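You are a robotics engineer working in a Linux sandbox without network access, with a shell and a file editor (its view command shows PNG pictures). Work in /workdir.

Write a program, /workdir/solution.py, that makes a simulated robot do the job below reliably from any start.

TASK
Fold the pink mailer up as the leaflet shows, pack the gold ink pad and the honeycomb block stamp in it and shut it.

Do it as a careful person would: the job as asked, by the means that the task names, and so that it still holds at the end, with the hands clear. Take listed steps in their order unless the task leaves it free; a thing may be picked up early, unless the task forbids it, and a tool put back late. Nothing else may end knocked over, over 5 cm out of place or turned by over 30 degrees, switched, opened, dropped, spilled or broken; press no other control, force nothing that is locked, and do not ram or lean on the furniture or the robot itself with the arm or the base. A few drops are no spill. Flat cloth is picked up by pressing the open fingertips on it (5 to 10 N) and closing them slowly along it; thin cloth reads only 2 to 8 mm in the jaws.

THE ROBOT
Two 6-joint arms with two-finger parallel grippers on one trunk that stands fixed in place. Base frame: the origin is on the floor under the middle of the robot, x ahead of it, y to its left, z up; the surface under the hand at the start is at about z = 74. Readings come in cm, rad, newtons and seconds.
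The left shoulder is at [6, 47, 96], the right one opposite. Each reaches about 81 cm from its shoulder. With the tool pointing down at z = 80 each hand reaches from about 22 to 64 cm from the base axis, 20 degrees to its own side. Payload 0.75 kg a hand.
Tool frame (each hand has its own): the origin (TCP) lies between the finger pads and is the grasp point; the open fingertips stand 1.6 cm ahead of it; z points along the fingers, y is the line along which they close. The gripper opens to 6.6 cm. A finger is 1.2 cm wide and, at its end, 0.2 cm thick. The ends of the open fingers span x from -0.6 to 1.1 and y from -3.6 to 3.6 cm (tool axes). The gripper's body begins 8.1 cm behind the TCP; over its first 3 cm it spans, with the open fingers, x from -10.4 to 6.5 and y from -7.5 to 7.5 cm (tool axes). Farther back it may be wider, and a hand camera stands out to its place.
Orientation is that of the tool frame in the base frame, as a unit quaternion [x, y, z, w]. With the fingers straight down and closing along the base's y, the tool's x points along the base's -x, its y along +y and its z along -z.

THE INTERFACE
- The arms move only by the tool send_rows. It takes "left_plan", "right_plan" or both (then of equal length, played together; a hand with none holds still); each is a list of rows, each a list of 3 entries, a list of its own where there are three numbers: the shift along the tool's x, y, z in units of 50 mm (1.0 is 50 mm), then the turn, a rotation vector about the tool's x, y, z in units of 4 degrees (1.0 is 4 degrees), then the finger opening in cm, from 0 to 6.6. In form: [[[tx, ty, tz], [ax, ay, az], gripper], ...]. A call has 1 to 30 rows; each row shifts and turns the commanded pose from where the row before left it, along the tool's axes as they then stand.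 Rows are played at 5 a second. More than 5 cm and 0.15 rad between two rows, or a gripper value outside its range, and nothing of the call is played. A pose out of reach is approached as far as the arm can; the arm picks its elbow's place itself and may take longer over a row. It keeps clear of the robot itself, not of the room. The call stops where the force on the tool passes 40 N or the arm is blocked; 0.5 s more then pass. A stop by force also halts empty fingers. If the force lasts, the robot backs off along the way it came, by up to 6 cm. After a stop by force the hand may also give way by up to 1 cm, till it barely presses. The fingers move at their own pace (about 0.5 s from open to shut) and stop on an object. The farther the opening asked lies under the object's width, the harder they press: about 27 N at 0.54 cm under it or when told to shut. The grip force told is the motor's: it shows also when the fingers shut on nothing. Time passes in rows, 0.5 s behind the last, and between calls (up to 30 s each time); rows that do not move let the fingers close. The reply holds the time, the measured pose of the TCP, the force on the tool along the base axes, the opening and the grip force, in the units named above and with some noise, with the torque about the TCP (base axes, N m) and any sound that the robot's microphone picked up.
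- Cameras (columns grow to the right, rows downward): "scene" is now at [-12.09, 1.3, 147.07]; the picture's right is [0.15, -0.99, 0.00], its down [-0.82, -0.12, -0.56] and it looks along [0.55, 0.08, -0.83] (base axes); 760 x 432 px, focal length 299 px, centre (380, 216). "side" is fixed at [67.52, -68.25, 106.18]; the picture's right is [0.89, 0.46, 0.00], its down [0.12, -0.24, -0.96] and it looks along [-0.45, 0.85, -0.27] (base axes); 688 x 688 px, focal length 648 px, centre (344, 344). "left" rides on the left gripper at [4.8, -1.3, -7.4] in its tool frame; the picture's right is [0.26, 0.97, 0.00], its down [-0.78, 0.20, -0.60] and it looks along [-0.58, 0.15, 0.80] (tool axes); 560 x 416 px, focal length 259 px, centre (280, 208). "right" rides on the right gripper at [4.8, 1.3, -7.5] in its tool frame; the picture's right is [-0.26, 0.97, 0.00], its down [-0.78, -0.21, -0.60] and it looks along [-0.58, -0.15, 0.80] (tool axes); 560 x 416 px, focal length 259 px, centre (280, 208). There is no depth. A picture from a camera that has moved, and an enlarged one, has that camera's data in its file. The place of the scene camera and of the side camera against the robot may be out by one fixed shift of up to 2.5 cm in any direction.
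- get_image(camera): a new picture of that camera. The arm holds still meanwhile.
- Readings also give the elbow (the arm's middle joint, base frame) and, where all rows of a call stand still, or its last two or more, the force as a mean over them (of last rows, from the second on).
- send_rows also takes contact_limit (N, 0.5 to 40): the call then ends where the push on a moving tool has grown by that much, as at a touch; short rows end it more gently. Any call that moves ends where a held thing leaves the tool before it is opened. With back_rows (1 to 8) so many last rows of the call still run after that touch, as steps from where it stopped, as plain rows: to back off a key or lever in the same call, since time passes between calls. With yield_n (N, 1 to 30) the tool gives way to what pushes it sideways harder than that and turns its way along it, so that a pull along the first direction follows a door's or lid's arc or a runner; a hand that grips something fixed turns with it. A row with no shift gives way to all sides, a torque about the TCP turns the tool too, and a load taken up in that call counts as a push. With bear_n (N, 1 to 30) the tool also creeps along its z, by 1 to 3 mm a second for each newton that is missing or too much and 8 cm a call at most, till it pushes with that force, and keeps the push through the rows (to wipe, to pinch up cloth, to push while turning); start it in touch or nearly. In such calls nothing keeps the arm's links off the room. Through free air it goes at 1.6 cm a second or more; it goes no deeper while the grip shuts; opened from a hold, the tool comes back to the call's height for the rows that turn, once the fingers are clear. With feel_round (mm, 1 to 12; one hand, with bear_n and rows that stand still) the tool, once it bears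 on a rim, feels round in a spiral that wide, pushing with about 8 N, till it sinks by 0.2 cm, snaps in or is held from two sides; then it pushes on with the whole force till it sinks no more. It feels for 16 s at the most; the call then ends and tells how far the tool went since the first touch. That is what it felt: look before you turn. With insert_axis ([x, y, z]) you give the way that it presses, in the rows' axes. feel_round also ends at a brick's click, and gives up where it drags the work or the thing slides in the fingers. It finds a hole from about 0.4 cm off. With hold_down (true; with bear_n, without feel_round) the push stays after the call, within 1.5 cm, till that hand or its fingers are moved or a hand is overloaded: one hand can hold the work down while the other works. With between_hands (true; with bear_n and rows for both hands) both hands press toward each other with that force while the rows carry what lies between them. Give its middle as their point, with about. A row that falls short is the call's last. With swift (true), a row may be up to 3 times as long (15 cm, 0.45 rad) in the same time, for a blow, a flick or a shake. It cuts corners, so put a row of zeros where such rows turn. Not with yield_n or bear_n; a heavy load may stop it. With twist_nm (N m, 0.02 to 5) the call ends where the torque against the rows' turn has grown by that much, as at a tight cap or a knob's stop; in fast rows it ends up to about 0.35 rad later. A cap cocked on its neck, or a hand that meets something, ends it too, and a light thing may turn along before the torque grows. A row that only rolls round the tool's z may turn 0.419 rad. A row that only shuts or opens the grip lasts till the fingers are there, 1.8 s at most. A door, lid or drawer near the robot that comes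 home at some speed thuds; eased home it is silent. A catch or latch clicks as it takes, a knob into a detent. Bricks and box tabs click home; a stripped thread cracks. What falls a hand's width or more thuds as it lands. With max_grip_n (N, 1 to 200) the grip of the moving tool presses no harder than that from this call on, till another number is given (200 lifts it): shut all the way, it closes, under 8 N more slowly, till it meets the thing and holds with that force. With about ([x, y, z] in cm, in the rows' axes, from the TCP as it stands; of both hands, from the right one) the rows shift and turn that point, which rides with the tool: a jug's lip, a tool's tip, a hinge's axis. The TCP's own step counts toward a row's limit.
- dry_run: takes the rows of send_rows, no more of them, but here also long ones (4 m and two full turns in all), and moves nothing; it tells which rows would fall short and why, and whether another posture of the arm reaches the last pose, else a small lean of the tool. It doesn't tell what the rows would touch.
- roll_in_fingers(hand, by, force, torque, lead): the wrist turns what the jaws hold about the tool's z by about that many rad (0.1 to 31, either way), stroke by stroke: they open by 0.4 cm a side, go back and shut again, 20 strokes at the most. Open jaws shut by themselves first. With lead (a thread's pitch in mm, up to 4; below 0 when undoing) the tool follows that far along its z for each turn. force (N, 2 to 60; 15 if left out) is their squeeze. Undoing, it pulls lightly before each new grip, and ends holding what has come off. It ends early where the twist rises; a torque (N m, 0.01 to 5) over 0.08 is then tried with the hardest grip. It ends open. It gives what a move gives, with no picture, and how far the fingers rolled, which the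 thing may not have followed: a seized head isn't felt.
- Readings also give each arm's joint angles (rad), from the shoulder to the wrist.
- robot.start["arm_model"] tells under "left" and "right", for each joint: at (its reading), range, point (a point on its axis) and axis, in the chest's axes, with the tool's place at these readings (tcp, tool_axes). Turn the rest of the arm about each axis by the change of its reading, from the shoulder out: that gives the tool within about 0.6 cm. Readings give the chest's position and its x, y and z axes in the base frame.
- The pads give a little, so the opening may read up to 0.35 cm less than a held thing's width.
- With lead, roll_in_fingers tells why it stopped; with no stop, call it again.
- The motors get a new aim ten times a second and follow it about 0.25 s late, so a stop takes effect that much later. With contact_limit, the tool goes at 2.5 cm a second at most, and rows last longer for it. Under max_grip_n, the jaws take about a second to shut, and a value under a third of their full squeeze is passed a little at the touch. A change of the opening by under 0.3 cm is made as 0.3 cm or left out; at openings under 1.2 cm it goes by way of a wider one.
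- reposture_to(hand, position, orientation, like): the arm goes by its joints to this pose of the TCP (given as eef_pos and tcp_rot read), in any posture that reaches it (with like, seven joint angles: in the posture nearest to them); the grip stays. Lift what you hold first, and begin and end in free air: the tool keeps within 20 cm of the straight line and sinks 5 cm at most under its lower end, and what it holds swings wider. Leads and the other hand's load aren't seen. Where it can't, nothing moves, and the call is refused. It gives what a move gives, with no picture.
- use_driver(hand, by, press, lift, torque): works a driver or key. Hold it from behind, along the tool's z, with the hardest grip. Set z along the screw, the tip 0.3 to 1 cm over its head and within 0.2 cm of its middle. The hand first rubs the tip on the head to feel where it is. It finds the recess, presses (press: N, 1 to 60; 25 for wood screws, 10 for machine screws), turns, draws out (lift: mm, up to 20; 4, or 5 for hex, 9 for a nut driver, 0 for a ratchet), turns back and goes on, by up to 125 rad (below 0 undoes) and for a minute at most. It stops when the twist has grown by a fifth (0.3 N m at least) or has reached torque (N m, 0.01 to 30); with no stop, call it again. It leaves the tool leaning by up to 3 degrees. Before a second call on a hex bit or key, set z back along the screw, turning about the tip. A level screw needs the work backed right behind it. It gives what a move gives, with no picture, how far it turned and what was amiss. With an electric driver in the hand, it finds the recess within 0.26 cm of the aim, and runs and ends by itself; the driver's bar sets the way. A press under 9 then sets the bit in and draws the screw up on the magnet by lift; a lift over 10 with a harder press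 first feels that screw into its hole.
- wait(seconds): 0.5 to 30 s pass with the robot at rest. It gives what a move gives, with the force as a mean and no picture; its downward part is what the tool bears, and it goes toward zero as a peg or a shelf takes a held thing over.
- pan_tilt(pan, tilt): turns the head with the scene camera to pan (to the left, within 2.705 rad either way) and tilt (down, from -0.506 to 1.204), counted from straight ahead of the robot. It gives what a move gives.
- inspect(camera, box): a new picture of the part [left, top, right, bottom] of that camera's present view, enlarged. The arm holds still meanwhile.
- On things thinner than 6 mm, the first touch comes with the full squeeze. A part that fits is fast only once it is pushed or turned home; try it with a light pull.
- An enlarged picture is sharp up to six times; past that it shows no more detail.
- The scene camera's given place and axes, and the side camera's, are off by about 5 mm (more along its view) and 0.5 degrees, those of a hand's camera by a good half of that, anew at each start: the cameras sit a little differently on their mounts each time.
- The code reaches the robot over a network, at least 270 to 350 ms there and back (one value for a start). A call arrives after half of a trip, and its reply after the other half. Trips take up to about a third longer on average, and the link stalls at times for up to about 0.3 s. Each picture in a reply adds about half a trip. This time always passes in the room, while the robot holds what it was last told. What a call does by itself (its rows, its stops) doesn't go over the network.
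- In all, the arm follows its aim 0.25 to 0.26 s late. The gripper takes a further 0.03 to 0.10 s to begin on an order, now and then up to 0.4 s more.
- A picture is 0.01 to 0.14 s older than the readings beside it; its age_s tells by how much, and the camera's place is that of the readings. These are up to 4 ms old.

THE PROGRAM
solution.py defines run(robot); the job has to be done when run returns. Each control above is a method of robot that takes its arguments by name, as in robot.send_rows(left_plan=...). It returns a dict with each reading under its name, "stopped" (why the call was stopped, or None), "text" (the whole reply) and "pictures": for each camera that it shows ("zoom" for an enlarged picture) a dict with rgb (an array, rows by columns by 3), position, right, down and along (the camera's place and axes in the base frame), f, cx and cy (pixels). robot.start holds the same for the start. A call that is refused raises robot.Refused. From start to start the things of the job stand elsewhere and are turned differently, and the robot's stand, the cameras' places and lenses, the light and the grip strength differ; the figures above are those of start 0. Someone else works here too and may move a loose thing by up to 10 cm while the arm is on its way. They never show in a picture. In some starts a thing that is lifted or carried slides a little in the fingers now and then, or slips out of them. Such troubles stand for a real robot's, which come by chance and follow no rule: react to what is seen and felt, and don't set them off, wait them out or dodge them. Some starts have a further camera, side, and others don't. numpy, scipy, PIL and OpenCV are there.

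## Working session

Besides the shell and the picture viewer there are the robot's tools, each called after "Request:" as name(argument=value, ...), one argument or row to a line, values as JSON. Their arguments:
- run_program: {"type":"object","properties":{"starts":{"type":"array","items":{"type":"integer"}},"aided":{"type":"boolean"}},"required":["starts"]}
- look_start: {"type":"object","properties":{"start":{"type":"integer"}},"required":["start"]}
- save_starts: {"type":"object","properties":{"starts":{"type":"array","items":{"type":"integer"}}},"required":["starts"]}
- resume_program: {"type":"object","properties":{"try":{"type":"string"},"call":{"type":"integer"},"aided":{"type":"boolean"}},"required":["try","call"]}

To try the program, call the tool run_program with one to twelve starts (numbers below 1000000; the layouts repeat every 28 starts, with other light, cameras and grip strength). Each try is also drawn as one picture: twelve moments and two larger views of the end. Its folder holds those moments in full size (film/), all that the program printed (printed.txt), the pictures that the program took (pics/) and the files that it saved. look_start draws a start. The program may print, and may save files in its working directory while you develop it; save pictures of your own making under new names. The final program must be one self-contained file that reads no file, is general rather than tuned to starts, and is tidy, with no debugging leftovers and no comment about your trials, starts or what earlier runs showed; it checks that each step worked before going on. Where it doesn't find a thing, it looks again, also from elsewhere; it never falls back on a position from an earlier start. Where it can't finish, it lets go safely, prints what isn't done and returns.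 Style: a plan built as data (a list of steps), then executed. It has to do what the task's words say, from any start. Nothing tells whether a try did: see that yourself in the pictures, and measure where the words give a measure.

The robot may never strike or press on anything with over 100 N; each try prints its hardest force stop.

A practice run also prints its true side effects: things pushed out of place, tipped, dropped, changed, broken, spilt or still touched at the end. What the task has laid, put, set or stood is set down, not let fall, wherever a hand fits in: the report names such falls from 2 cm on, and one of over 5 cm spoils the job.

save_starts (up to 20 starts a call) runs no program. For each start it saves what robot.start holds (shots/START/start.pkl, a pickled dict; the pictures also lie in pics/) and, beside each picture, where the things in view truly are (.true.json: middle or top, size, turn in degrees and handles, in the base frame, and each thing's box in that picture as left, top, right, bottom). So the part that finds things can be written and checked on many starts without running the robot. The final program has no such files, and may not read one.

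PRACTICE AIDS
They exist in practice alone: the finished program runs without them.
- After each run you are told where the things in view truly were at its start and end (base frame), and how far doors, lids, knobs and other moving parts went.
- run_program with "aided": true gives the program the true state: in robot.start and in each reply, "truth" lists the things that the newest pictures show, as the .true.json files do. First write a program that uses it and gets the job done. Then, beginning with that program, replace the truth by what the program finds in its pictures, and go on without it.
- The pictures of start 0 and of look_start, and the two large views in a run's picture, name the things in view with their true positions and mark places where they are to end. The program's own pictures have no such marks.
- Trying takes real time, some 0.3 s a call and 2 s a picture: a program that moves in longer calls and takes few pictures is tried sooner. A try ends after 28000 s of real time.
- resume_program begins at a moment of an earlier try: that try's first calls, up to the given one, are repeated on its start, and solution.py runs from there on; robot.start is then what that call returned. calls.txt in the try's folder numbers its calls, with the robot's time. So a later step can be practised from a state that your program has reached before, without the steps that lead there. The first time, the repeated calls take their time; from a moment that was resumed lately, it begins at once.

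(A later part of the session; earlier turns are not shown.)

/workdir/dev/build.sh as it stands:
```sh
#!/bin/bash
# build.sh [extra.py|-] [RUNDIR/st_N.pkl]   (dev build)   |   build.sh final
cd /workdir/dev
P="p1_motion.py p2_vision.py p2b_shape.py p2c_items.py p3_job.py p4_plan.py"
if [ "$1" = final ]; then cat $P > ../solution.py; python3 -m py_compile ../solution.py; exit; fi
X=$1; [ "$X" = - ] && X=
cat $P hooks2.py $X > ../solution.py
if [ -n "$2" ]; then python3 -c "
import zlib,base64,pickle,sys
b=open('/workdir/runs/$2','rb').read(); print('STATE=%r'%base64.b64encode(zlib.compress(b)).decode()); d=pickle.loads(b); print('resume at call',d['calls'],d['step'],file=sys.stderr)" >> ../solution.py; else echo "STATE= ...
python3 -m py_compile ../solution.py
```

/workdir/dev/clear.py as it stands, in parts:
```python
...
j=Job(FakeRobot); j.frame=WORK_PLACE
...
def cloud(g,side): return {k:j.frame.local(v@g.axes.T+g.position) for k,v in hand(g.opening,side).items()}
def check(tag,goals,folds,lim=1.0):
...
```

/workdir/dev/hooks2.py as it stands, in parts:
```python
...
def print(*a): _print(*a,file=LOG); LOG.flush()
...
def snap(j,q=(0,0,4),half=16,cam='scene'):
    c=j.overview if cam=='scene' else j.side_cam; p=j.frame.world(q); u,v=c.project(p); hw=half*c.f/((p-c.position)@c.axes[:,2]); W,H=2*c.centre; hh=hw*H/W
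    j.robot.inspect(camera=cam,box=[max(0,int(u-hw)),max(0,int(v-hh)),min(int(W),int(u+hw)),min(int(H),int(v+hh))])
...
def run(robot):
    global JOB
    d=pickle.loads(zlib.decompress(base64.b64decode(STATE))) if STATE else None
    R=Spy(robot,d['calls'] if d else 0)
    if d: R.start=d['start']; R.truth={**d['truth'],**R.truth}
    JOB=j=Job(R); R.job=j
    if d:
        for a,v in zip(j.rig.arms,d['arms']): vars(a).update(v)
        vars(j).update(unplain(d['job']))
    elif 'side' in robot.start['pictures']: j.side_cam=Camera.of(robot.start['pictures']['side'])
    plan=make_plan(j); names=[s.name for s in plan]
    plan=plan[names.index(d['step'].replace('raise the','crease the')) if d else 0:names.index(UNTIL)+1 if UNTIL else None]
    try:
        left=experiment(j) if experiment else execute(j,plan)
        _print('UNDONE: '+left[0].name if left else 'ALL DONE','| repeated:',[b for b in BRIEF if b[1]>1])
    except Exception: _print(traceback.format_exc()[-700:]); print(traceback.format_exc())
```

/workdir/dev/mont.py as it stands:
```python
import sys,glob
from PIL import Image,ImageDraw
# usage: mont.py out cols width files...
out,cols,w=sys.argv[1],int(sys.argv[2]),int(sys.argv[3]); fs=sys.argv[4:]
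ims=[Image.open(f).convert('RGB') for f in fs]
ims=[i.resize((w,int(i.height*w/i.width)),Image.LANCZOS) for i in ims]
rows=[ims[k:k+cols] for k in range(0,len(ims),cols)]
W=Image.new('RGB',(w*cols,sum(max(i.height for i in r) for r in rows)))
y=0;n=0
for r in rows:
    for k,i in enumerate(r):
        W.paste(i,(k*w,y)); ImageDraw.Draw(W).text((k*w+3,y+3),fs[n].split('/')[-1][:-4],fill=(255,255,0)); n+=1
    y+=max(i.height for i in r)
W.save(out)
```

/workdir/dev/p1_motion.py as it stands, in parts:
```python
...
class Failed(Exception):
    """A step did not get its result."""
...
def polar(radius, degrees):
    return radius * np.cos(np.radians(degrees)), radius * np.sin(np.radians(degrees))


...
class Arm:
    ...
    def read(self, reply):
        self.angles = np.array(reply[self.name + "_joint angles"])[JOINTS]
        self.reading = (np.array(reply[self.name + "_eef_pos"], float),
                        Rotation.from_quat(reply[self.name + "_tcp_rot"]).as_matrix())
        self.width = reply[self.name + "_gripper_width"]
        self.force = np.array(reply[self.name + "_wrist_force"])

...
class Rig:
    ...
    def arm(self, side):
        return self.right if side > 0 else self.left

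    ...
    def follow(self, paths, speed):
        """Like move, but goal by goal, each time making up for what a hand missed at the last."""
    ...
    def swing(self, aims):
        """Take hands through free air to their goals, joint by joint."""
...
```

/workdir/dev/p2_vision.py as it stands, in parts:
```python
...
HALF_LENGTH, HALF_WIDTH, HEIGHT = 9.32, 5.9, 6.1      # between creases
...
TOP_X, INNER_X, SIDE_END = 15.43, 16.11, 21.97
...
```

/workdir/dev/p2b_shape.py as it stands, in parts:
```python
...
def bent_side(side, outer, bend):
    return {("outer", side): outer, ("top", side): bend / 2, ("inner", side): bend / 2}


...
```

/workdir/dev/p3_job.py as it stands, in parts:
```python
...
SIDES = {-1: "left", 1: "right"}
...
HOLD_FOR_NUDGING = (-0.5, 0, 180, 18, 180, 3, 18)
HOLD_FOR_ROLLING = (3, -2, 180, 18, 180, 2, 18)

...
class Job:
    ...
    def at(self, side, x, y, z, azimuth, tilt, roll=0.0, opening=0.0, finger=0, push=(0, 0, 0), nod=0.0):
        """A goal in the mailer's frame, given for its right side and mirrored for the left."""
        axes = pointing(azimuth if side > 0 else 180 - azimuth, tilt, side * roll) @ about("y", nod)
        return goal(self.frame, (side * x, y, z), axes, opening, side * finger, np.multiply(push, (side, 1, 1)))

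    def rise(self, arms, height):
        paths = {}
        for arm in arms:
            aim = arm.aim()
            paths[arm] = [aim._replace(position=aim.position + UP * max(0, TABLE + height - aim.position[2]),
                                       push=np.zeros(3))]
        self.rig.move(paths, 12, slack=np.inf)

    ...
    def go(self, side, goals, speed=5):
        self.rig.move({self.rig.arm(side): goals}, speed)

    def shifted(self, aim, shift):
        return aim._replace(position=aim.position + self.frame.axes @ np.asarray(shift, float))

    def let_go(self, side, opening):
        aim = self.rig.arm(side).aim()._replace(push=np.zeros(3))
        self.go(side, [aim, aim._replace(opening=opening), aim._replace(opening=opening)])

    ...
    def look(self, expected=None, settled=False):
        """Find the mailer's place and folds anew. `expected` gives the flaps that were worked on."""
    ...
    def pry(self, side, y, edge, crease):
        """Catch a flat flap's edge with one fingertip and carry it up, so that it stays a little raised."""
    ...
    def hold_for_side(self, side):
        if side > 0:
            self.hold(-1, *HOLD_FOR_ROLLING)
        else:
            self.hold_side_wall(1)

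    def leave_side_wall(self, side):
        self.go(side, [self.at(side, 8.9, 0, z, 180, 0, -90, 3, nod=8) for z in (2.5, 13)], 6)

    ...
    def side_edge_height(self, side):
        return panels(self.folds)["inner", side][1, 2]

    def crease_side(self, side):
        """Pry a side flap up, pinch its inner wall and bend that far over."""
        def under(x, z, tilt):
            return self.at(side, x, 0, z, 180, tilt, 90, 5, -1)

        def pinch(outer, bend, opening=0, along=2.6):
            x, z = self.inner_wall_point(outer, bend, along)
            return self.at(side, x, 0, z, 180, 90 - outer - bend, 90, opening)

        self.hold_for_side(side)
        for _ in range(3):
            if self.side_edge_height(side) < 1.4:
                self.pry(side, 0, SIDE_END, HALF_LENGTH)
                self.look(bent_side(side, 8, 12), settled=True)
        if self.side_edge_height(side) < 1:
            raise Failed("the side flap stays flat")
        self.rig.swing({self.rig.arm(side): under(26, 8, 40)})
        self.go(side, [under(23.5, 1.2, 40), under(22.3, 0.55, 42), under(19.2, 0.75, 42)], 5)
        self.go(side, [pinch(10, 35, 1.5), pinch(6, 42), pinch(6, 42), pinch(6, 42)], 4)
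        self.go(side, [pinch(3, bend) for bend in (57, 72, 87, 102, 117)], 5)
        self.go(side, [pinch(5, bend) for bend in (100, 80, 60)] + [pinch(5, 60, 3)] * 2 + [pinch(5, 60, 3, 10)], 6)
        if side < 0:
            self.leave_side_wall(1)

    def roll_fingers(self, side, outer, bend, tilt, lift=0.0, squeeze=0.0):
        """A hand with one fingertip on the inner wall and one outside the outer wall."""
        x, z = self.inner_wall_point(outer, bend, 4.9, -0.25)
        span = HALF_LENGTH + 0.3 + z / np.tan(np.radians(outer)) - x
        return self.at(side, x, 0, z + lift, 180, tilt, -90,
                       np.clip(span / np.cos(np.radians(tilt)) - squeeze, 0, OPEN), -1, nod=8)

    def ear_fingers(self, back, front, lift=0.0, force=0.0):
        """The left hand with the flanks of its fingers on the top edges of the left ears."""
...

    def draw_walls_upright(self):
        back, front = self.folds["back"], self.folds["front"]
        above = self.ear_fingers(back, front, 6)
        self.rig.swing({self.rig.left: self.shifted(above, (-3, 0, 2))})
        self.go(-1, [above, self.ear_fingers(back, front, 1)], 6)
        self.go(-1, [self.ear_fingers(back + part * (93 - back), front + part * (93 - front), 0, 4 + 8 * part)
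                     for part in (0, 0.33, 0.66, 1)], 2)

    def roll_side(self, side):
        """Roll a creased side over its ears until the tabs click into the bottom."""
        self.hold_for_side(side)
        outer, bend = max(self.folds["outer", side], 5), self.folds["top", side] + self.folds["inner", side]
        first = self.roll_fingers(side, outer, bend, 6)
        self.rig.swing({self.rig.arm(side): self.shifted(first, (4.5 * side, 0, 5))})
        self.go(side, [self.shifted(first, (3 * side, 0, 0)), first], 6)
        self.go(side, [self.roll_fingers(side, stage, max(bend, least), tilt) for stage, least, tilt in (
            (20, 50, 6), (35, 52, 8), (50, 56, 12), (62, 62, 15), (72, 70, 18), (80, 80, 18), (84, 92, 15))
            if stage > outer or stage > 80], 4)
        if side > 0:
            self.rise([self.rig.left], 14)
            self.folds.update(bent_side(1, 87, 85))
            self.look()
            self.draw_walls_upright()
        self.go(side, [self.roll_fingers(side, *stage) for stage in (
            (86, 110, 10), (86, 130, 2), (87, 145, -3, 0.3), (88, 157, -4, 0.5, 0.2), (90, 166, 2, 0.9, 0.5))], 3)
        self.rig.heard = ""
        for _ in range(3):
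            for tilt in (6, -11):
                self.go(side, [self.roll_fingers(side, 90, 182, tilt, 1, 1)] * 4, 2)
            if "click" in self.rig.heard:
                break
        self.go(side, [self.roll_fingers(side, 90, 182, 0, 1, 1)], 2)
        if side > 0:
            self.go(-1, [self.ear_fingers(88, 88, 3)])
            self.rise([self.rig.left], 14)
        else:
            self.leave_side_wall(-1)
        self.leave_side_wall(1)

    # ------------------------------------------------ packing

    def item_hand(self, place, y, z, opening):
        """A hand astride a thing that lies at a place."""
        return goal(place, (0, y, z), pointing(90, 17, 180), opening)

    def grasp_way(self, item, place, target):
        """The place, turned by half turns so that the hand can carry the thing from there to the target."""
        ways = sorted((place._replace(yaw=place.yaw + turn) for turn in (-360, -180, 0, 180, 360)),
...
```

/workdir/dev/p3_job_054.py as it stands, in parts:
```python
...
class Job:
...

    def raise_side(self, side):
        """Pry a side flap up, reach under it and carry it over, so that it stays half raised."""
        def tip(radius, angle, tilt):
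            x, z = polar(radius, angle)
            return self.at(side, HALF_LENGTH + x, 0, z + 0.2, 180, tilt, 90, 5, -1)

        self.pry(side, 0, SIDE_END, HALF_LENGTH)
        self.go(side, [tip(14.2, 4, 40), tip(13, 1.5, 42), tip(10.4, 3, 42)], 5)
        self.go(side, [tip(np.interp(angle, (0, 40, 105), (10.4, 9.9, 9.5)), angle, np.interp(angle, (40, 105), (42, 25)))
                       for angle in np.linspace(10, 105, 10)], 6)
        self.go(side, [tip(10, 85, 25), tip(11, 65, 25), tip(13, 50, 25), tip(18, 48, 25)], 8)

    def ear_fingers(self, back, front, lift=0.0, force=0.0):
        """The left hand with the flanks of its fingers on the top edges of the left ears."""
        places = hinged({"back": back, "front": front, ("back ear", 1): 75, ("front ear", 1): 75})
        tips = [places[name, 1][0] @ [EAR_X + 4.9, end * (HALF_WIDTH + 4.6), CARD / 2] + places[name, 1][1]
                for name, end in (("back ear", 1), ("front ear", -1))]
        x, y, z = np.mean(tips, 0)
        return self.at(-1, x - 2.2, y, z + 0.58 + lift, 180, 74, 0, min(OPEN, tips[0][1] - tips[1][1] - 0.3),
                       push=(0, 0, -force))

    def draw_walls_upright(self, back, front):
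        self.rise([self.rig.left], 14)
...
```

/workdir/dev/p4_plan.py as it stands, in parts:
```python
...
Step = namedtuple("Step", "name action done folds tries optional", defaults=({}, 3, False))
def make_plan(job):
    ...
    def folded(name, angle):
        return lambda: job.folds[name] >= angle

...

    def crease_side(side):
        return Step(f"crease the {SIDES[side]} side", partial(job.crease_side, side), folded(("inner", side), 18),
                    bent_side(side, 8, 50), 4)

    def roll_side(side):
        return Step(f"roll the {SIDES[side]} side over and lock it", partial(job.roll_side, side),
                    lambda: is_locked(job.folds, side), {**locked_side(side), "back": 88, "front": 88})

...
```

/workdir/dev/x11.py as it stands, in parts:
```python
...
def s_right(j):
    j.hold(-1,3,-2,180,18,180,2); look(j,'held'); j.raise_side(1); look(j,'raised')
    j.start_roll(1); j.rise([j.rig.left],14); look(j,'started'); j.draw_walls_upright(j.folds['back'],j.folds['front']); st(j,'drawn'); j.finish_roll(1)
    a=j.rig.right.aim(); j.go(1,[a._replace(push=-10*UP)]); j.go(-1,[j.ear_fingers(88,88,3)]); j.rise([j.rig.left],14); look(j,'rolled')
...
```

```bash
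cd /workdir/runs/058_start3; ls film; tail -60 calls.txt | cut -c1-60 | awk 'NR%4==0'; ls pics | tail -12
```

```text
00_0s.png
01_30s.png
02_60s.png
03_97s.png
04_146s.png
05_208s.png
06_258s.png
07_362s.png
08_501s.png
09_658s.png
10_736s.png
11_861s.png
516 777.1 s send_rows
520 785.0 s send_rows
524 792.5 s inspect
528 797.2 s dry_run
532 804.5 s dry_run
536 810.9 s inspect
540 820.4 s send_rows
544 826.0 s send_rows
548 832.1 s send_rows
552 836.7 s send_rows
556 841.8 s send_rows
560 845.5 s send_rows
564 849.1 s send_rows
568 853.5 s send_rows
572 861.1 s inspect
572_zoom.json
572_zoom.png
575_zoom.json
575_zoom.png
578_zoom.json
578_zoom.png
587_zoom.json
587_zoom.png
623_zoom.json
623_zoom.png
624_zoom.json
624_zoom.png
```

```bash
cd /workdir/dev; cat clear.py; cat c3.py | head -30; cat mock.py | head -40
```

```text
import pickle,numpy as np
for f in ('p1_motion.py','p2_vision.py','p2b_shape.py','p3_job.py'): exec(open('/workdir/dev/'+f).read())
np.set_printoptions(precision=1,suppress=True,linewidth=200)
class FakeRobot: start=pickle.load(open('/workdir/shots/3/start.pkl','rb'))
j=Job(FakeRobot); j.frame=WORK_PLACE
def box(x0,x1,y0,y1,h0,h1):
    g=np.stack(np.meshgrid(*[np.linspace(a,b,max(2,int(abs(b-a)/.6)+1)) for a,b in ((x0,x1),(y0,y1),(h0,h1))]),-1).reshape(-1,3); return g
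def hand(o,side):
    P={}
    for f in (-1,1):
        pts=[]
        for h in np.arange(0,9.1,.3):
            hh=min(h,6.3); pts.append(box(-.6-.29*hh,.6+.29*hh,f*(o/2+max(0,hh-2)*.13),f*(o/2+.2+.36*hh),h,h))
        P['f%+d'%f]=np.vstack(pts)
    P['rail']=box(-2,2,-7.5,7.5,9.1,12); P['cam']=box(2,6.3,side*1.3-1,side*1.3+1,9.1,11.4)
    P['dummy']=np.vstack([box(-4,-7,-1.5,1.5,13,15.5),box(-7,-10,-2.5,2.5,12,15.5),box(-9,-11.5,-2.5,2.5,11.3,14)]); P['wrist']=box(-4,2,-3,3,12,24)
    return {k:v*[1,1,-1]+[0,0,TIP] for k,v in P.items()}
def cloud(g,side): return {k:j.frame.local(v@g.axes.T+g.position) for k,v in hand(g.opening,side).items()}
def check(tag,goals,folds,lim=1.0):
    from scipy.spatial import cKDTree
    pl=hinged(folds); out=[]; C={s:cloud(g,s) for s,g in goals.items()}
    for s,g in goals.items():
        q=j.rig.arm(s).posture(g); out.append('%s q=%s'%('LR'[s>0],None if q is None else np.round(np.degrees(q)).astype(int)))
        for k,p in C[s].items():
            if p[:,2].min()<lim and k[0]!='f': out.append('%s/table %.1f'%(k,p[:,2].min()))
            w=j.frame.world(p); d=np.hypot(np.maximum(w[:,0]-18,0),np.maximum(w[:,2]-83.3,0)).min()
            if d<lim+.5: out.append('%s/deck %.1f'%(k,d))
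            for n,(A,t) in pl.items():
                if n is None: continue
                l=(p-t)@A; near=l[np.abs(l[:,2]-.15)<lim+.2]; poly=np.float32(FLAPS[n][3])
                if len(near):
                    d=np.array([np.hypot(max(0,-cv2.pointPolygonTest(poly,(float(x),float(y)),True)),z-.15) for x,y,z in near])-.15
                    if d.min()<lim:
                        ins=np.array([cv2.pointPolygonTest(poly,(float(x),float(y)),False)>0 for x,y,z in near]); z=near[ins,2]-.15
                        thru=len(z) and z.min()<-.3 and z.max()>.3
                        out.append('%s/%s %s'%(k,n if isinstance(n,str) else n[0]+'LR'[n[1]>0],'THRU' if thru else '%.1f'%d.min()))
    if len(C)==2:
        d=cKDTree(np.vstack(list(C[1].values()))).query(np.vstack(list(C[-1].values())))[0].min()
        out.append('hands %.1f'%d)
    print(tag,'|',', '.join(out))
exec(open('mock.py').read().split("if __name__")[0])
np.set_printoptions(precision=1,suppress=True,linewidth=200)
j=Job(R); a=j.rig.right; print(np.degrees(a.limits.T))
for fr in [(41,0,-90),(39,0,-95),(41,0,-87)]:
    j.frame=Frame(*fr); q=a.posture(j.wall_finger(-1,7.2,40))
    for st in ((65,3),(86,4,0.7),(86,4,0.7,26),(100,6,1,18),(110,8,1.8,8),(130,10,4.5),(144,11,5.3)):
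        g=j.wall_finger(-1,7.2,*st); q,m=a.inverse(g.position,g.axes,q); print(fr,st,np.degrees(q),round(m,2))
for fr in [(36,0,-90),(38,2,-95),(35,0,-90)]:
    j.frame=Frame(*fr); s=j.lid_fingers(0,55,4,tilt=20); q=a.posture(j.shifted(s,(16,0,3)))
    for g in (j.shifted(s,(0,0,2.5)),s): q,m=a.inverse(g.position,g.axes,q); print(fr,g.position,np.degrees(q),round(m,2))
a=j.rig.left
for p in [(36,46),(33,45),(30,40),(27,36),(53,38),(58,30)]:
    print(p,[ (y,[a.posture(j.item_hand(Frame(*p,y),0,z,0)) is not None for z in (0.7,4,10)].count(True)) for y in range(-180,180,30)])
# offline smoke test: perfect kinematic robot, perception stubbed.  mock.py [dx dy dyaw]
import sys,pickle,os
for f in "p1_motion.py p2_vision.py p2b_shape.py p2c_items.py p3_job.py p4_plan.py".split(): exec(compile(open('/workdir/dev/'+f).read(),f,'exec'))
class R:
    start=pickle.load(open('/workdir/shots/3/start.pkl','rb'))
    class Refused(Exception): pass
def trial(off,pad,stamp,blank):
    j=Job(R); out=[]
    def play(tracks,carrying=False,**o):
        for a,t in tracks.items():
            a.target,a.opening,a.push=t[-1]; a.angles=a.target; a.width=a.opening
    j.rig.play=play; j.rig.pause=lambda *a:None; j.holds=lambda it:True
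    j.frame=Frame(*blank); j.calibrated=True; j.park(); L={PAD:Frame(*pad),STAMP:Frame(*stamp)}
    def look(e=None,settled=False):
        j.folds.update(e or {}); j.folds.update({k:v for k,v in (e or {}).items()})
        if j.frame in (FLAT_PLACE,HALF_WAY,WORK_PLACE,CLOSING_PLACE): j.frame=Frame(*np.add(j.frame,off)); j.offd=True
        return 0
    j.look=look
    def find(it): j.lying[it]=j.lying.get(it,L[it]); return j.lying[it]
    j.find_item=find; j.spot_item=lambda it,c,r,f=0: c if isinstance(c,Frame) else Frame(c[0],c[1],-90)
    for s in make_plan(j)[1:]:
        try: s.action(); j.park()
        except Failed as e: out.append('%s: %s'%(s.name,e)); j.back_off(); j.park()
        look(s.folds)
    return out
if __name__=='__main__':
    import json
    for k,off in enumerate([(0,0,0),(2,0,5),(-2,0,-5),(2,2,-5),(-2,-2,5),(0,2,5),(0,-2,-5)]*int(sys.argv[1])):
        T={t['name']:(*t['centre'][:2],t.get('yaw')) for t in json.load(open('/workdir/shots/%d/pics/000_scene.true.json'%k))['things'] if 'centre' in t}
        f=lambda t:(t[0],t[1],t[2]%180-180)
        print(k,off,trial(np.add(off,1e-6),f(T[PAD.name]),f(T[STAMP.name]),T['pink mailer']),flush=True)
```

```bash
cd /workdir/dev; sed -i "s/for f in ('p1_motion.py','p2_vision.py','p2b_shape.py','p3_job.py')/for f in ('p1_motion.py','p2_vision.py','p2b_shape.py','p2c_items.py','p3_job.py')/" clear.py
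cat > c4.py <<'E'
exec(open('clear.py').read())
base={'back':63,'front':73,**{(e,s):75 for e in ('back ear','front ear') for s in (1,-1)}}
for H in [(3,-2,180,18,180,2),(4,-2.5,180,18,180,2),(3.5,-3,195,18,180,2),(3.5,-2.5,180,22,180,1.5),(3,-2.8,180,18,150,2),(3,-2.8,180,18,210,2)]:
    x,y,az,t,r,o=H; h=j.at(-1,x,y,.4,az,t,r,o); print('HOLDER',H)
    check(' self',{-1:h},base,.6)
    for st in ((86,55,18),(86,75,18),(86,95,15),(86,112,10),(86,128,6),(86,128,2)):
        g=j.roll_fingers(1,*st); from scipy.spatial import cKDTree
        A,B=cloud(g,1),cloud(h,-1); d=min((cKDTree(A[a]).query(B[b])[0].min(),a,b) for a in A for b in B); print('   ',st,'%.1f %s %s'%d,end='')
    print()
E
python3 c4.py
```

```text
HOLDER (3, -2, 180, 18, 180, 2)
 self | L q=[ 49  46  81  18  41 126]
    (86, 55, 18) 5.4 f-1 cam    (86, 75, 18) 4.3 f-1 cam    (86, 95, 15) 3.6 f-1 cam    (86, 112, 10) 2.6 rail cam    (86, 128, 6) 1.5 rail cam    (86, 128, 2) 0.8 rail cam
HOLDER (4, -2.5, 180, 18, 180, 2)
 self | L q=[ 48  44  84  19  40 125]
    (86, 55, 18) 6.4 f-1 cam    (86, 75, 18) 5.3 f-1 cam    (86, 95, 15) 4.6 f-1 cam    (86, 112, 10) 3.4 rail cam    (86, 128, 6) 2.4 rail cam    (86, 128, 2) 1.7 rail cam
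HOLDER (3.5, -3, 195, 18, 180, 2)
 self | L q=[ 48  46  80  21  46 109]
    (86, 55, 18) 5.4 f-1 cam    (86, 75, 18) 4.3 f-1 cam    (86, 95, 15) 3.6 f-1 cam    (86, 112, 10) 2.7 rail cam    (86, 128, 6) 1.5 rail cam    (86, 128, 2) 0.8 rail cam
HOLDER (3.5, -2.5, 180, 22, 180, 1.5)
 self | L q=[ 47  44  86  25  36 119]
    (86, 55, 18) 6.6 f-1 cam    (86, 75, 18) 5.5 f-1 cam    (86, 95, 15) 4.8 f-1 cam    (86, 112, 10) 3.7 rail cam    (86, 128, 6) 2.7 rail cam    (86, 128, 2) 2.0 rail cam
HOLDER (3, -2.8, 180, 18, 150, 2)
 self | L q=[49 45 82 18 40 97]
    (86, 55, 18) 5.7 f-1 cam    (86, 75, 18) 4.5 f-1 cam    (86, 95, 15) 3.5 f-1 cam    (86, 112, 10) 2.3 rail cam    (86, 128, 6) 1.3 rail cam    (86, 128, 2) 0.9 rail cam
HOLDER (3, -2.8, 180, 18, 210, 2)
 self | L q=[ 49  45  82  18  40 157], f+1/front 0.6
    (86, 55, 18) 6.4 f-1 cam    (86, 75, 18) 5.4 f-1 cam    (86, 95, 15) 4.7 f-1 cam    (86, 112, 10) 3.8 rail cam    (86, 128, 6) 2.6 rail cam    (86, 128, 2) 1.8 rail cam
```

```bash
cd /workdir/dev; cp p3_job.py p3_job.bak2; python3 - <<'E'
import re
s=open('p3_job.py').read()
a=s.index("    def crease_side(self, side):"); b=s.index("    def roll_fingers(")
s=s[:a]+'''    def raise_side(self, side):
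        """Pry a side flap up, reach under it and carry it over, so that it stays half raised."""
        def tip(radius, angle, tilt):
            x, z = polar(radius, angle)
            return self.at(side, HALF_LENGTH + x, 0, z + 0.2, 180, tilt, 90, 5, -1)

        self.hold_for_side(side)
        for _ in range(3):
            if self.side_edge_height(side) < 1.4:
                self.pry(side, 0, SIDE_END, HALF_LENGTH)
                self.look(bent_side(side, 8, 12), settled=True)
        if self.side_edge_height(side) < 1:
            raise Failed("the side flap stays flat")
        self.rig.swing({self.rig.arm(side): tip(17, 25, 40)})
        self.go(side, [tip(14.6, 4, 40), tip(13, 1.5, 42), tip(10.4, 3, 42)], 5)
        self.go(side, [tip(np.interp(angle, (0, 40, 105), (10.4, 9.9, 9.5)), angle, np.interp(angle, (40, 105), (42, 25)))
                       for angle in np.linspace(10, 105, 10)], 6)
        self.go(side, [tip(10, 85, 25), tip(11, 65, 25), tip(13, 50, 25), tip(18, 48, 25)], 8)
        if side < 0:
            self.leave_side_wall(1)

'''+s[b:]
a=s.index("    def draw_walls_upright(self):"); b=s.index("    # ------------------------------------------------ packing")
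s=s[:a]+'''    def draw_walls_upright(self):
        """Press the left ears down, which stands the long walls up and brings the right ears low enough to roll over."""
        back, front = self.folds["back"], self.folds["front"]
        above = self.ear_fingers(back, front, 6)
        self.rig.swing({self.rig.left: self.shifted(above, (-3, 0, 2))})
        self.rig.follow({self.rig.left: [above, self.ear_fingers(back, front, 2), self.ear_fingers(back, front, 1)]}, 6)
        self.go(-1, [self.ear_fingers(back + part * (93 - back), front + part * (93 - front), 0, 4 + 8 * part)
                     for part in (0, 0.33, 0.66, 1)], 2)

    def roll_side(self, side):
        """Roll a raised side over its ears until the tabs click into the bottom."""
        self.hold_for_side(side)
        outer, bend = self.folds["outer", side] - 10, self.folds["top", side] + self.folds["inner", side]
        first = self.roll_fingers(side, outer, max(bend - 10, 10), 25)
        self.rig.swing({self.rig.arm(side): self.shifted(first, (4.5 * side, 0, 5))})
        self.go(side, [self.shifted(first, (3 * side, 0, 0)), first], 6)
        self.go(side, [self.roll_fingers(side, stage, max(bend, least), tilt, 0, -0.8) for stage, least, tilt in (
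            (55, 15, 22), (72, 22, 20), (86, 35, 18), (87, 55, 18), (87, 75, 18), (86, 95, 15), (86, 112, 10))], 4)
        self.go(side, [self.roll_fingers(side, 86, 125, 7)], 3)
        if side > 0:
            self.rise([self.rig.left], 14)
            self.folds.update(bent_side(1, 87, 120))
            self.look()
            self.draw_walls_upright()
        clicked = self.press_tabs_home(side)
        if side > 0:
            self.go(-1, [self.ear_fingers(88, 88, 3)])
            self.rise([self.rig.left], 14)
        if clicked:
            self.leave_side_wall(side)
        else:
            self.go(side, [self.roll_fingers(side, 86, bend, 5, lift, -1) for bend, lift in ((150, 0), (115, 0), (90, 6))], 4)
        if side < 0:
            self.leave_side_wall(1)

    def press_tabs_home(self, side):
        """Pinch a side that is rolled half over and rock it. Tells whether its tabs clicked."""
        self.rig.heard = ""
        self.go(side, [self.roll_fingers(side, *stage) for stage in (
            (86, 132, 2), (87, 145, -3, 0.3), (88, 157, -4, 0.5, 0.2), (90, 166, 2, 0.9, 0.5))], 3)
        for _ in range(3):
            for tilt in (6, -11):
                self.go(side, [self.roll_fingers(side, 90, 182, tilt, 1, 1)] * 4, 2)
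            if "click" in self.rig.heard:
                break
        self.go(side, [self.roll_fingers(side, 90, 182, 0, 1, 1)], 2)
        return "click" in self.rig.heard

'''+s[b:]
s=s.replace('''        self.go(side, [self.at(side, 8.9, 0, z, 180, 0, -90, 3, nod=8) for z in (2.5, 13)], 6)''','''        self.let_go(side, 3)
        self.go(side, [self.at(side, 8.9, 0, z, 180, 0, -90, 3, nod=8) for z in (3, 13)], 6)''')
s=s.replace("HOLD_FOR_ROLLING = (3, -2, 180, 18, 180, 2, 18)","HOLD_FOR_ROLLING = (4, -2, 180, 20, 180, 2, 18)")
open('p3_job.py','w').write(s)
s=open('p4_plan.py').read()
a=s.index("    def crease_side(side):"); b=s.index("    def roll_side(side):")
s=s[:a]+'''    def raise_side(side):
        return Step(f"raise the {SIDES[side]} side", partial(job.raise_side, side), folded(("outer", side), 30),
                    bent_side(side, 45, 12), 4)

'''+s[b:]
s=s.replace("crease_side(","raise_side(")
open('p4_plan.py','w').write(s)
s=open('hooks2.py').read().replace(".replace('raise the','crease the')",".replace('crease the right side','raise the right side')")
open('hooks2.py','w').write(s)
E
cat > x13.py <<'E'
UNTIL='roll the right side over and lock it'
_d=Job.draw_walls_upright
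def draw(j):
    _d(j); snap(j,(0,0,4),14); st(j,'snap'); j.robot.get_image(camera='left'); st(j,'snap'); j.robot.get_image(camera='right'); st(j,'snap')
Job.draw_walls_upright=draw
_mp=make_plan
def make_plan(j): return [s._replace(tries=min(s.tries,1 if 'roll' in s.name else 2)) for s in _mp(j)]
E
python3 mock.py 1 | cut -c1-400; ./build.sh x13.py 058_start3/st_521.pkl
```

```text
0 (0, 0, 0) ['roll the right side over and lock it: the right hand cannot reach [ 41. -24.  87.]', 'roll the left side over and lock it: the left hand cannot reach [41. 24. 87.]']
1 (2, 0, 5) ['roll the right side over and lock it: the right hand cannot reach [ 45. -24.  87.]']
2 (-2, 0, -5) ['roll the left side over and lock it: the left hand cannot reach [41. 24. 87.]']
3 (2, 2, -5) ['roll the left side over and lock it: the left hand cannot reach [45. 26. 87.]', 'shut the lid: the right hand cannot reach [43.  0. 97.]']
4 (-2, -2, 5) ['roll the right side over and lock it: the right hand cannot reach [ 40. -19.  85.]']
5 (0, 2, 5) ['roll the right side over and lock it: the right hand cannot reach [ 43. -22.  87.]', 'roll the left side over and lock it: the left hand cannot reach [39. 26. 87.]']
6 (0, -2, -5) ['roll the right side over and lock it: the right hand cannot reach [ 39. -26.  87.]', 'roll the left side over and lock it: the left hand cannot reach [43. 22. 87.]']resume at call 521 roll the right side over and lock it
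```

Request:
resume_program(
  try="058_start3",
  call=521,
  aided=true,
)

```text
start 3: the program ran to its end; ended at 808 s after 13 calls; force stops 0; side effects: none; picture: runs/060_start3/film.png
truly, at the start (base frame, cm): pink mailer middle [29.5, 0.7, 74.1], turned -120.0 degrees; gold ink pad middle [39.5, 32.0, 74.9], turned 152.0 degrees; pink mailer inside top [29.8, 0.5, 74.3], turned -120.0 degrees; honeycomb block stamp middle [36.8, -35.5, 74.9], turned -96.0 degrees; pink mailer right lid wing middle [39.8, -17.2, 74.1], turned to 0.0 degrees (shut 90.0, open 0.0); pink mailer right back ear middle [31.4, -13.8, 74.1], turned to 0.0 degrees (shut 90.0, open 0.0); pink mailer lid middle [44.9, -8.1, 74.1], turned to -0.0 degrees (shut 90.0, open 0.0); pink mailer left front ear middle [27.6, 15.2, 74.1], turned to -0.0 degrees (shut 90.0, open 0.0); pink mailer left outer wall middle [35.6, 11.5, 74.1], turned to -0.0 degrees (shut 90.0, open 0.0); pink mailer left wall top middle [37.3, 14.4, 74.1], turned to 0.0 degrees (shut 90.0, open 0.0); pink mailer back wall middle [37.3, -3.7, 74.1], turned to -0.0 degrees (shut 90.0, open 0.0); pink mailer left inner wall middle [39.0, 17.3, 74.1], turned to 0.0 degrees (shut 90.0, open 0.0); pink mailer tuck flap middle [52.2, -12.3, 74.1], turned to -0.0 degrees (shut 90.0, open 0.0); pink mailer right outer wall middle [23.3, -10.1, 74.1], turned to -0.0 degrees (shut 90.0, open 0.0); pink mailer right wall top middle [21.7, -13.0, 74.1], turned to 0.0 degrees (shut 90.0, open 0.0); pink mailer right inner wall middle [20.0, -15.9, 74.1], turned to 0.0 degrees (shut 90.0, open 0.0)
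truly, at the end (base frame, cm): pink mailer middle [39.3, 2.6, 74.1], turned -91.0 degrees; gold ink pad middle [35.9, 36.7, 74.9], turned 105.0 degrees; pink mailer inside top [39.7, 2.6, 74.3], turned -91.0 degrees; honeycomb block stamp middle [36.8, -35.5, 74.9], turned -96.0 degrees; pink mailer left inner wall middle [39.6, 21.7, 74.2], turned to -0.0 degrees (shut 90.0, open 0.0); pink mailer right inner wall middle [38.9, -13.2, 81.3], turned to 4.9 degrees (shut 90.0, open 0.0); pink mailer left wall top middle [39.6, 18.4, 74.2], turned to -0.0 degrees (shut 90.0, open 0.0); pink mailer left front ear middle [34.6, 12.9, 77.7], turned to 63.0 degrees (shut 90.0, open 0.0); pink mailer right wall top middle [39.0, -11.6, 78.4], turned to 16.4 degrees (shut 90.0, open 0.0); pink mailer left outer wall middle [39.5, 15.0, 74.2], turned to 0.0 degrees (shut 90.0, open 0.0); pink mailer left lid wing middle [51.1, 12.8, 84.6], turned to 0.0 degrees (shut 90.0, open 0.0); pink mailer left back ear middle [44.6, 12.2, 77.9], turned to 73.4 degrees (shut 90.0, open 0.0); pink mailer right front ear middle [34.3, -7.0, 77.8], turned to 73.9 degrees (shut 90.0, open 0.0); pink mailer right outer wall middle [39.0, -9.1, 76.1], turned to 40.6 degrees (shut 90.0, open 0.0); napkin middle [58.0, 56.1, 76.7], its own corners [[47.9, 66.7, 78.5], [51.7, 53.0, 74.0], [67.2, 46.6, 74.8], [73.1, 54.7, 75.5]], 23% lying open; pink mailer right lid wing middle [50.8, -8.1, 84.5], turned to -4.0 degrees (shut 90.0, open 0.0)
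truly, parts that move: pink mailer right lid wing turns from 90 (shut) to 0 (open) degrees: 0 at the start, -4 to 0 on the way, -4 at the end; pink mailer right back ear turns from 90 (shut) to 0 (open) degrees: 0 at the start, 0 to 88.2 on the way, 72.6 at the end; pink mailer lid turns from 90 (shut) to 0 (open) degrees: -0 at the start, -0 to 0.2 on the way, 0 at the end; pink mailer left front ear turns from 90 (shut) to 0 (open) degrees: -0 at the start, -0 to 77.3 on the way, 63 at the end; pink mailer left outer wall turns from 90 (shut) to 0 (open) degrees: -0 at the start, -0 to -0 on the way, 0 at the end; pink mailer left wall top turns from 90 (shut) to 0 (open) degrees: 0 at the start, 0 to 0 on the way, -0 at the end; pink mailer back wall turns from 90 (shut) to 0 (open) degrees: -0 at the start, -0 to 62.7 on the way, 61.2 at the end; pink mailer left inner wall turns from 90 (shut) to 0 (open) degrees: 0 at the start, 0 to 0 on the way, -0 at the end
UNDONE: roll the right side over and lock it | repeated: []
```

```bash
cd /workdir/dev; sed -i 's/first = self.roll_fingers(side, outer, max(bend - 10, 10), 25)/first = self.roll_fingers(side, outer, max(bend - 10, 10), 8)/; s/(55, 15, 22), (72, 22, 20), (86, 35, 18)/(55, 15, 10), (72, 22, 15), (86, 35, 18)/' p3_job.py; python3 mock.py 1 | cut -c1-300; ./build.sh x13.py 058_start3/st_521.pkl
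```

```text
0 (0, 0, 0) []
1 (2, 0, 5) []
2 (-2, 0, -5) []
3 (2, 2, -5) ['shut the lid: the right hand cannot reach [43.  0. 97.]']
4 (-2, -2, 5) []
5 (0, 2, 5) []
6 (0, -2, -5) []resume at call 521 roll the right side over and lock it
```

Request:
resume_program(
  try="058_start3",
  call=521,
  aided=true,
)

```text
start 3: the program ran to its end; ended at 868 s after 65 calls; force stops 3, the hardest at 40 N; side effects: none; picture: runs/061_start3/film.png
truly, at the start (base frame, cm): pink mailer middle [29.5, 0.7, 74.1], turned -120.0 degrees; gold ink pad middle [39.5, 32.0, 74.9], turned 152.0 degrees; pink mailer inside top [29.8, 0.5, 74.3], turned -120.0 degrees; honeycomb block stamp middle [36.8, -35.5, 74.9], turned -96.0 degrees; pink mailer right lid wing middle [39.8, -17.2, 74.1], turned to 0.0 degrees (shut 90.0, open 0.0); pink mailer right back ear middle [31.4, -13.8, 74.1], turned to 0.0 degrees (shut 90.0, open 0.0); pink mailer lid middle [44.9, -8.1, 74.1], turned to -0.0 degrees (shut 90.0, open 0.0); pink mailer left front ear middle [27.6, 15.2, 74.1], turned to -0.0 degrees (shut 90.0, open 0.0); pink mailer left outer wall middle [35.6, 11.5, 74.1], turned to -0.0 degrees (shut 90.0, open 0.0); pink mailer left wall top middle [37.3, 14.4, 74.1], turned to 0.0 degrees (shut 90.0, open 0.0); pink mailer back wall middle [37.3, -3.7, 74.1], turned to -0.0 degrees (shut 90.0, open 0.0); pink mailer left inner wall middle [39.0, 17.3, 74.1], turned to 0.0 degrees (shut 90.0, open 0.0); pink mailer tuck flap middle [52.2, -12.3, 74.1], turned to -0.0 degrees (shut 90.0, open 0.0); pink mailer right outer wall middle [23.3, -10.1, 74.1], turned to -0.0 degrees (shut 90.0, open 0.0); pink mailer right wall top middle [21.7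, -13.0, 74.1], turned to 0.0 degrees (shut 90.0, open 0.0); pink mailer right inner wall middle [20.0, -15.9, 74.1], turned to 0.0 degrees (shut 90.0, open 0.0)
truly, at the end (base frame, cm): pink mailer middle [38.9, 3.5, 74.1], turned -88.0 degrees; gold ink pad middle [35.9, 36.7, 74.9], turned 105.0 degrees; pink mailer inside top [39.3, 3.5, 74.3], turned -88.0 degrees; honeycomb block stamp middle [36.8, -35.5, 74.9], turned -96.0 degrees; pink mailer left inner wall middle [38.3, 22.6, 74.2], turned to -0.0 degrees (shut 90.0, open 0.0); pink mailer left wall top middle [38.4, 19.3, 74.2], turned to -0.0 degrees (shut 90.0, open 0.0); pink mailer left front ear middle [33.8, 13.6, 77.7], turned to 60.7 degrees (shut 90.0, open 0.0); pink mailer left lid wing middle [49.2, 14.3, 85.1], turned to 0.0 degrees (shut 90.0, open 0.0); pink mailer left outer wall middle [38.5, 15.9, 74.2], turned to 0.0 degrees (shut 90.0, open 0.0); pink mailer left back ear middle [43.4, 13.5, 77.8], turned to 70.2 degrees (shut 90.0, open 0.0); pink mailer right wall top middle [39.3, -9.3, 79.6], turned to 24.8 degrees (shut 90.0, open 0.0); pink mailer right inner wall middle [39.2, -6.9, 81.6], turned to 63.4 degrees (shut 90.0, open 0.0); pink mailer right front ear middle [34.6, -6.3, 77.8], turned to 74.1 degrees (shut 90.0, open 0.0); pink mailer right outer wall middle [39.2, -7.5, 76.7], turned to 55.9 degrees (shut 90.0, open 0.0); napkin middle [58.0, 56.1, 76.7], its own corners [[47.9, 66.7, 78.5], [51.7, 53.0, 74.0], [67.2, 46.6, 74.8], [73.1, 54.7, 75.5]], 23% lying open; pink mailer right lid wing middle [50.0, -6.6, 85.1], turned to -4.1 degrees (shut 90.0, open 0.0)
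truly, parts that move: pink mailer right lid wing turns from 90 (shut) to 0 (open) degrees: 0 at the start, -4.1 to 0 on the way, -4.1 at the end; pink mailer right back ear turns from 90 (shut) to 0 (open) degrees: 0 at the start, 0 to 108.4 on the way, 72.8 at the end; pink mailer lid turns from 90 (shut) to 0 (open) degrees: -0 at the start, -0.2 to -0 on the way, -0.2 at the end; pink mailer left front ear turns from 90 (shut) to 0 (open) degrees: -0 at the start, -0 to 77.2 on the way, 60.7 at the end; pink mailer left outer wall turns from 90 (shut) to 0 (open) degrees: -0 at the start, -0 to 0.4 on the way, 0 at the end; pink mailer left wall top turns from 90 (shut) to 0 (open) degrees: 0 at the start, 0 to 0 on the way, -0 at the end; pink mailer back wall turns from 90 (shut) to 0 (open) degrees: -0 at the start, -0 to 67.1 on the way, 66.8 at the end; pink mailer left inner wall turns from 90 (shut) to 0 (open) degrees: 0 at the start, 0 to 0 on the way, -0 at the end
UNDONE: roll the right side over and lock it | repeated: []
```

```bash
cd /workdir/dev; ./s.sh 061_start3 521 | cut -c1-170
```

```text
STEP 521 roll the right side over and lock it
LOOK 524 q0.31 [39.4 2.4 -90.7] err [0.1 0 0.2]
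526 hold | Rbe=73 Lfe=71 B=61 Rout=41 F=71 Lbe=73 Rfe=74 | 39.4 2.3 74.1 -91 t0 l[-4.5 -2.6 0.4] e[-0.5 -0.6 -0.1] F[-5 -3 26] w1.99
LOOK 527 q0.25 [39.4 2.5 -90.8] err [0 0 0.3]
531 roll_side | Rtop=16 Rin=5 | 39.4 2.3 74.1 -91 t0 r[19.8 0.1 7] e[0 0.1 0.2] F[4 -4 2] w1.82
533 roll_side | Rwing=-4 Rbe=89 Rout=87 Rtop=41 Rin=60 F=69 Rfe=88 | 39.4 2.3 74.1 -91 t0 r[7.3 0.3 5.5] e[-0.3 0.3 0.7] F[5 -4 3] w6.50
535 roll_side | Rout=89 Rtop=29 Rin=85 Rfe=90 | 39.4 2.3 74.1 -91 t0 r[7.2 0.4 4.8] e[-0.2 0.3 0.8] F[7 -5 7] w5.09
LOOK 538 q0.21 [39.4 2.5 -90.3] err [0 0 0.6] MIS Rbe 73/90 Rtop 60/28 Rin 60/85 Rfe 75/90
544 draw_walls_upright | Rbe=91 Lfe=61 Rtop=27 Rin=87 | 39.4 2.3 74.1 -90 t0 l[-8.1 0.9 13] e[0 0.2 0] F[-3 -4 3] w6.58
546 draw_walls_upright | | 39.4 2.3 74.1 -90 t0 l[-7.9 0.7 9.2] e[0.1 0.2 0.3] F[-3 -4 5] w6.58
548 draw_walls_upright | Rfe=92 | 39.4 2.3 74.1 -90 t0 l[-8 0.7 8] e[0.2 0.2 0.3] F[-1 -4 4] w6.58
550 draw_walls_upright | Lbe=71 | 38.8 2.1 74.1 -86 t0 l[-8.2 1.7 7.1] e[-0.1 1.6 2] F[-6 -2 33] w1.63
551 snap | | 38.8 2.1 74.1 -86 t0
552 snap | | 38.8 2.1 74.1 -86 t0
553 snap | | 38.8 2.1 74.1 -86 t0
555 press_tabs_home | Rout=90 Rtop=15 Rin=104 | 38.9 2.1 74.1 -86 t0 r[7.7 0.5 4.7] e[-0.5 0.4 2.2] F[2 -4 18] w3.91
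557 press_tabs_home | Rtop=12 Rin=108 | 38.9 2.1 74.1 -86 t0 r[7.8 0.4 4.9] e[-0.7 0.4 2.6] F[2 -5 21] w3.46
559 press_tabs_home | Rbe=94 B=63 Rfe=94 | 38.9 2.1 74.1 -86 t0 r[7.8 0.5 5.3] e[-0.8 0.5 3] F[17 -11 24] w3.55
561 press_tabs_home | Rout=92 Rtop=10 Rfe=96 | 39.0 2.1 74.1 -86 t0 r[8.1 0.6 5.7] e[-0.4 0.5 3.3] F[8 -9 31] w2.30
![563] stopped in row 3 (right hand): the force on the tool passed its limit at 40 N (the readings are from after the stop); the commanded pose is now the measured one
![565] stopped in row 3 (right hand): the force on the tool passed its limit at 40 N (the readings are from after the stop); the commanded pose is now the measured one
567 press_tabs_home | Rbe=96 Lbe=74 | 39.5 2.6 74.1 -85 t0 r[7.7 1.1 6.1] e[-0.8 1.1 3.8] F[13 -9 27] w1.99
569 press_tabs_home | Rbe=98 Rout=94 Rin=104 Rfe=100 | 39.5 2.6 74.1 -85 t0 r[7.9 1.1 6.3] e[-0.6 1.1 4] F[8 -6 33] w1.32
![571] stopped in row 3 (right hand): the force on the tool passed its limit at 40 N (the readings are from after the stop); the commanded pose is now the measured one
573 press_tabs_home | B=65 Rtop=13 | 39.8 2.9 74.1 -85 t0 r[7.6 1.4 6.5] e[-0.9 1.3 4.2] F[14 -9 29] w1.15
575 press_tabs_home | Rbe=103 Rtop=17 Rin=94 Rfe=105 | 39.8 2.9 74.1 -85 t0 r[7.6 1.3 6.6] e[-0.9 1.3 4.2] F[1 0 31] w0.79
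577 roll_side | Rbe=108 Rout=97 Rtop=21 Rin=87 Lbe=70 Rfe=110 | 39.8 2.9 74.1 -85 t0 l[-8.3 -0.3 7.9] e[-0.2 -0.3 -0.6] F[1 4 -6] w2.38
581 roll_side | Rbe=73 B=67 Rout=56 Rtop=25 Rin=63 Rfe=74 | 38.9 3.5 74.1 -88 t0 r[7.9 -0.4 12.5] e[0.2 -0.3 -0.5] F[0 1 -4] w6.43
LOOK 586 q0.27 [38.9 3.6 -88.2] err [0 -0.1 0.3] Rout=55 Rtop=45 Rin=45 B=64 F=72 MIS Rtop 45/24 Rin 45/63
NOT DONE roll the right side over and lock it
```

```bash
cd /workdir/runs/061_start3/pics; ls | tr '\n' ' '; python3 ../../../dev/mont.py /workdir/dev/m1.png 2 760 $(ls *.png | tail -5 | head -4)
```

```text
575_zoom.json 575_zoom.png 578_zoom.json 578_zoom.png 581_zoom.json 581_zoom.png 592_zoom.json 592_zoom.png 606_zoom.json 606_zoom.png 607_left.json 607_left.png 608_right.json 608_right.png 641_zoom.json 641_zoom.png 
```

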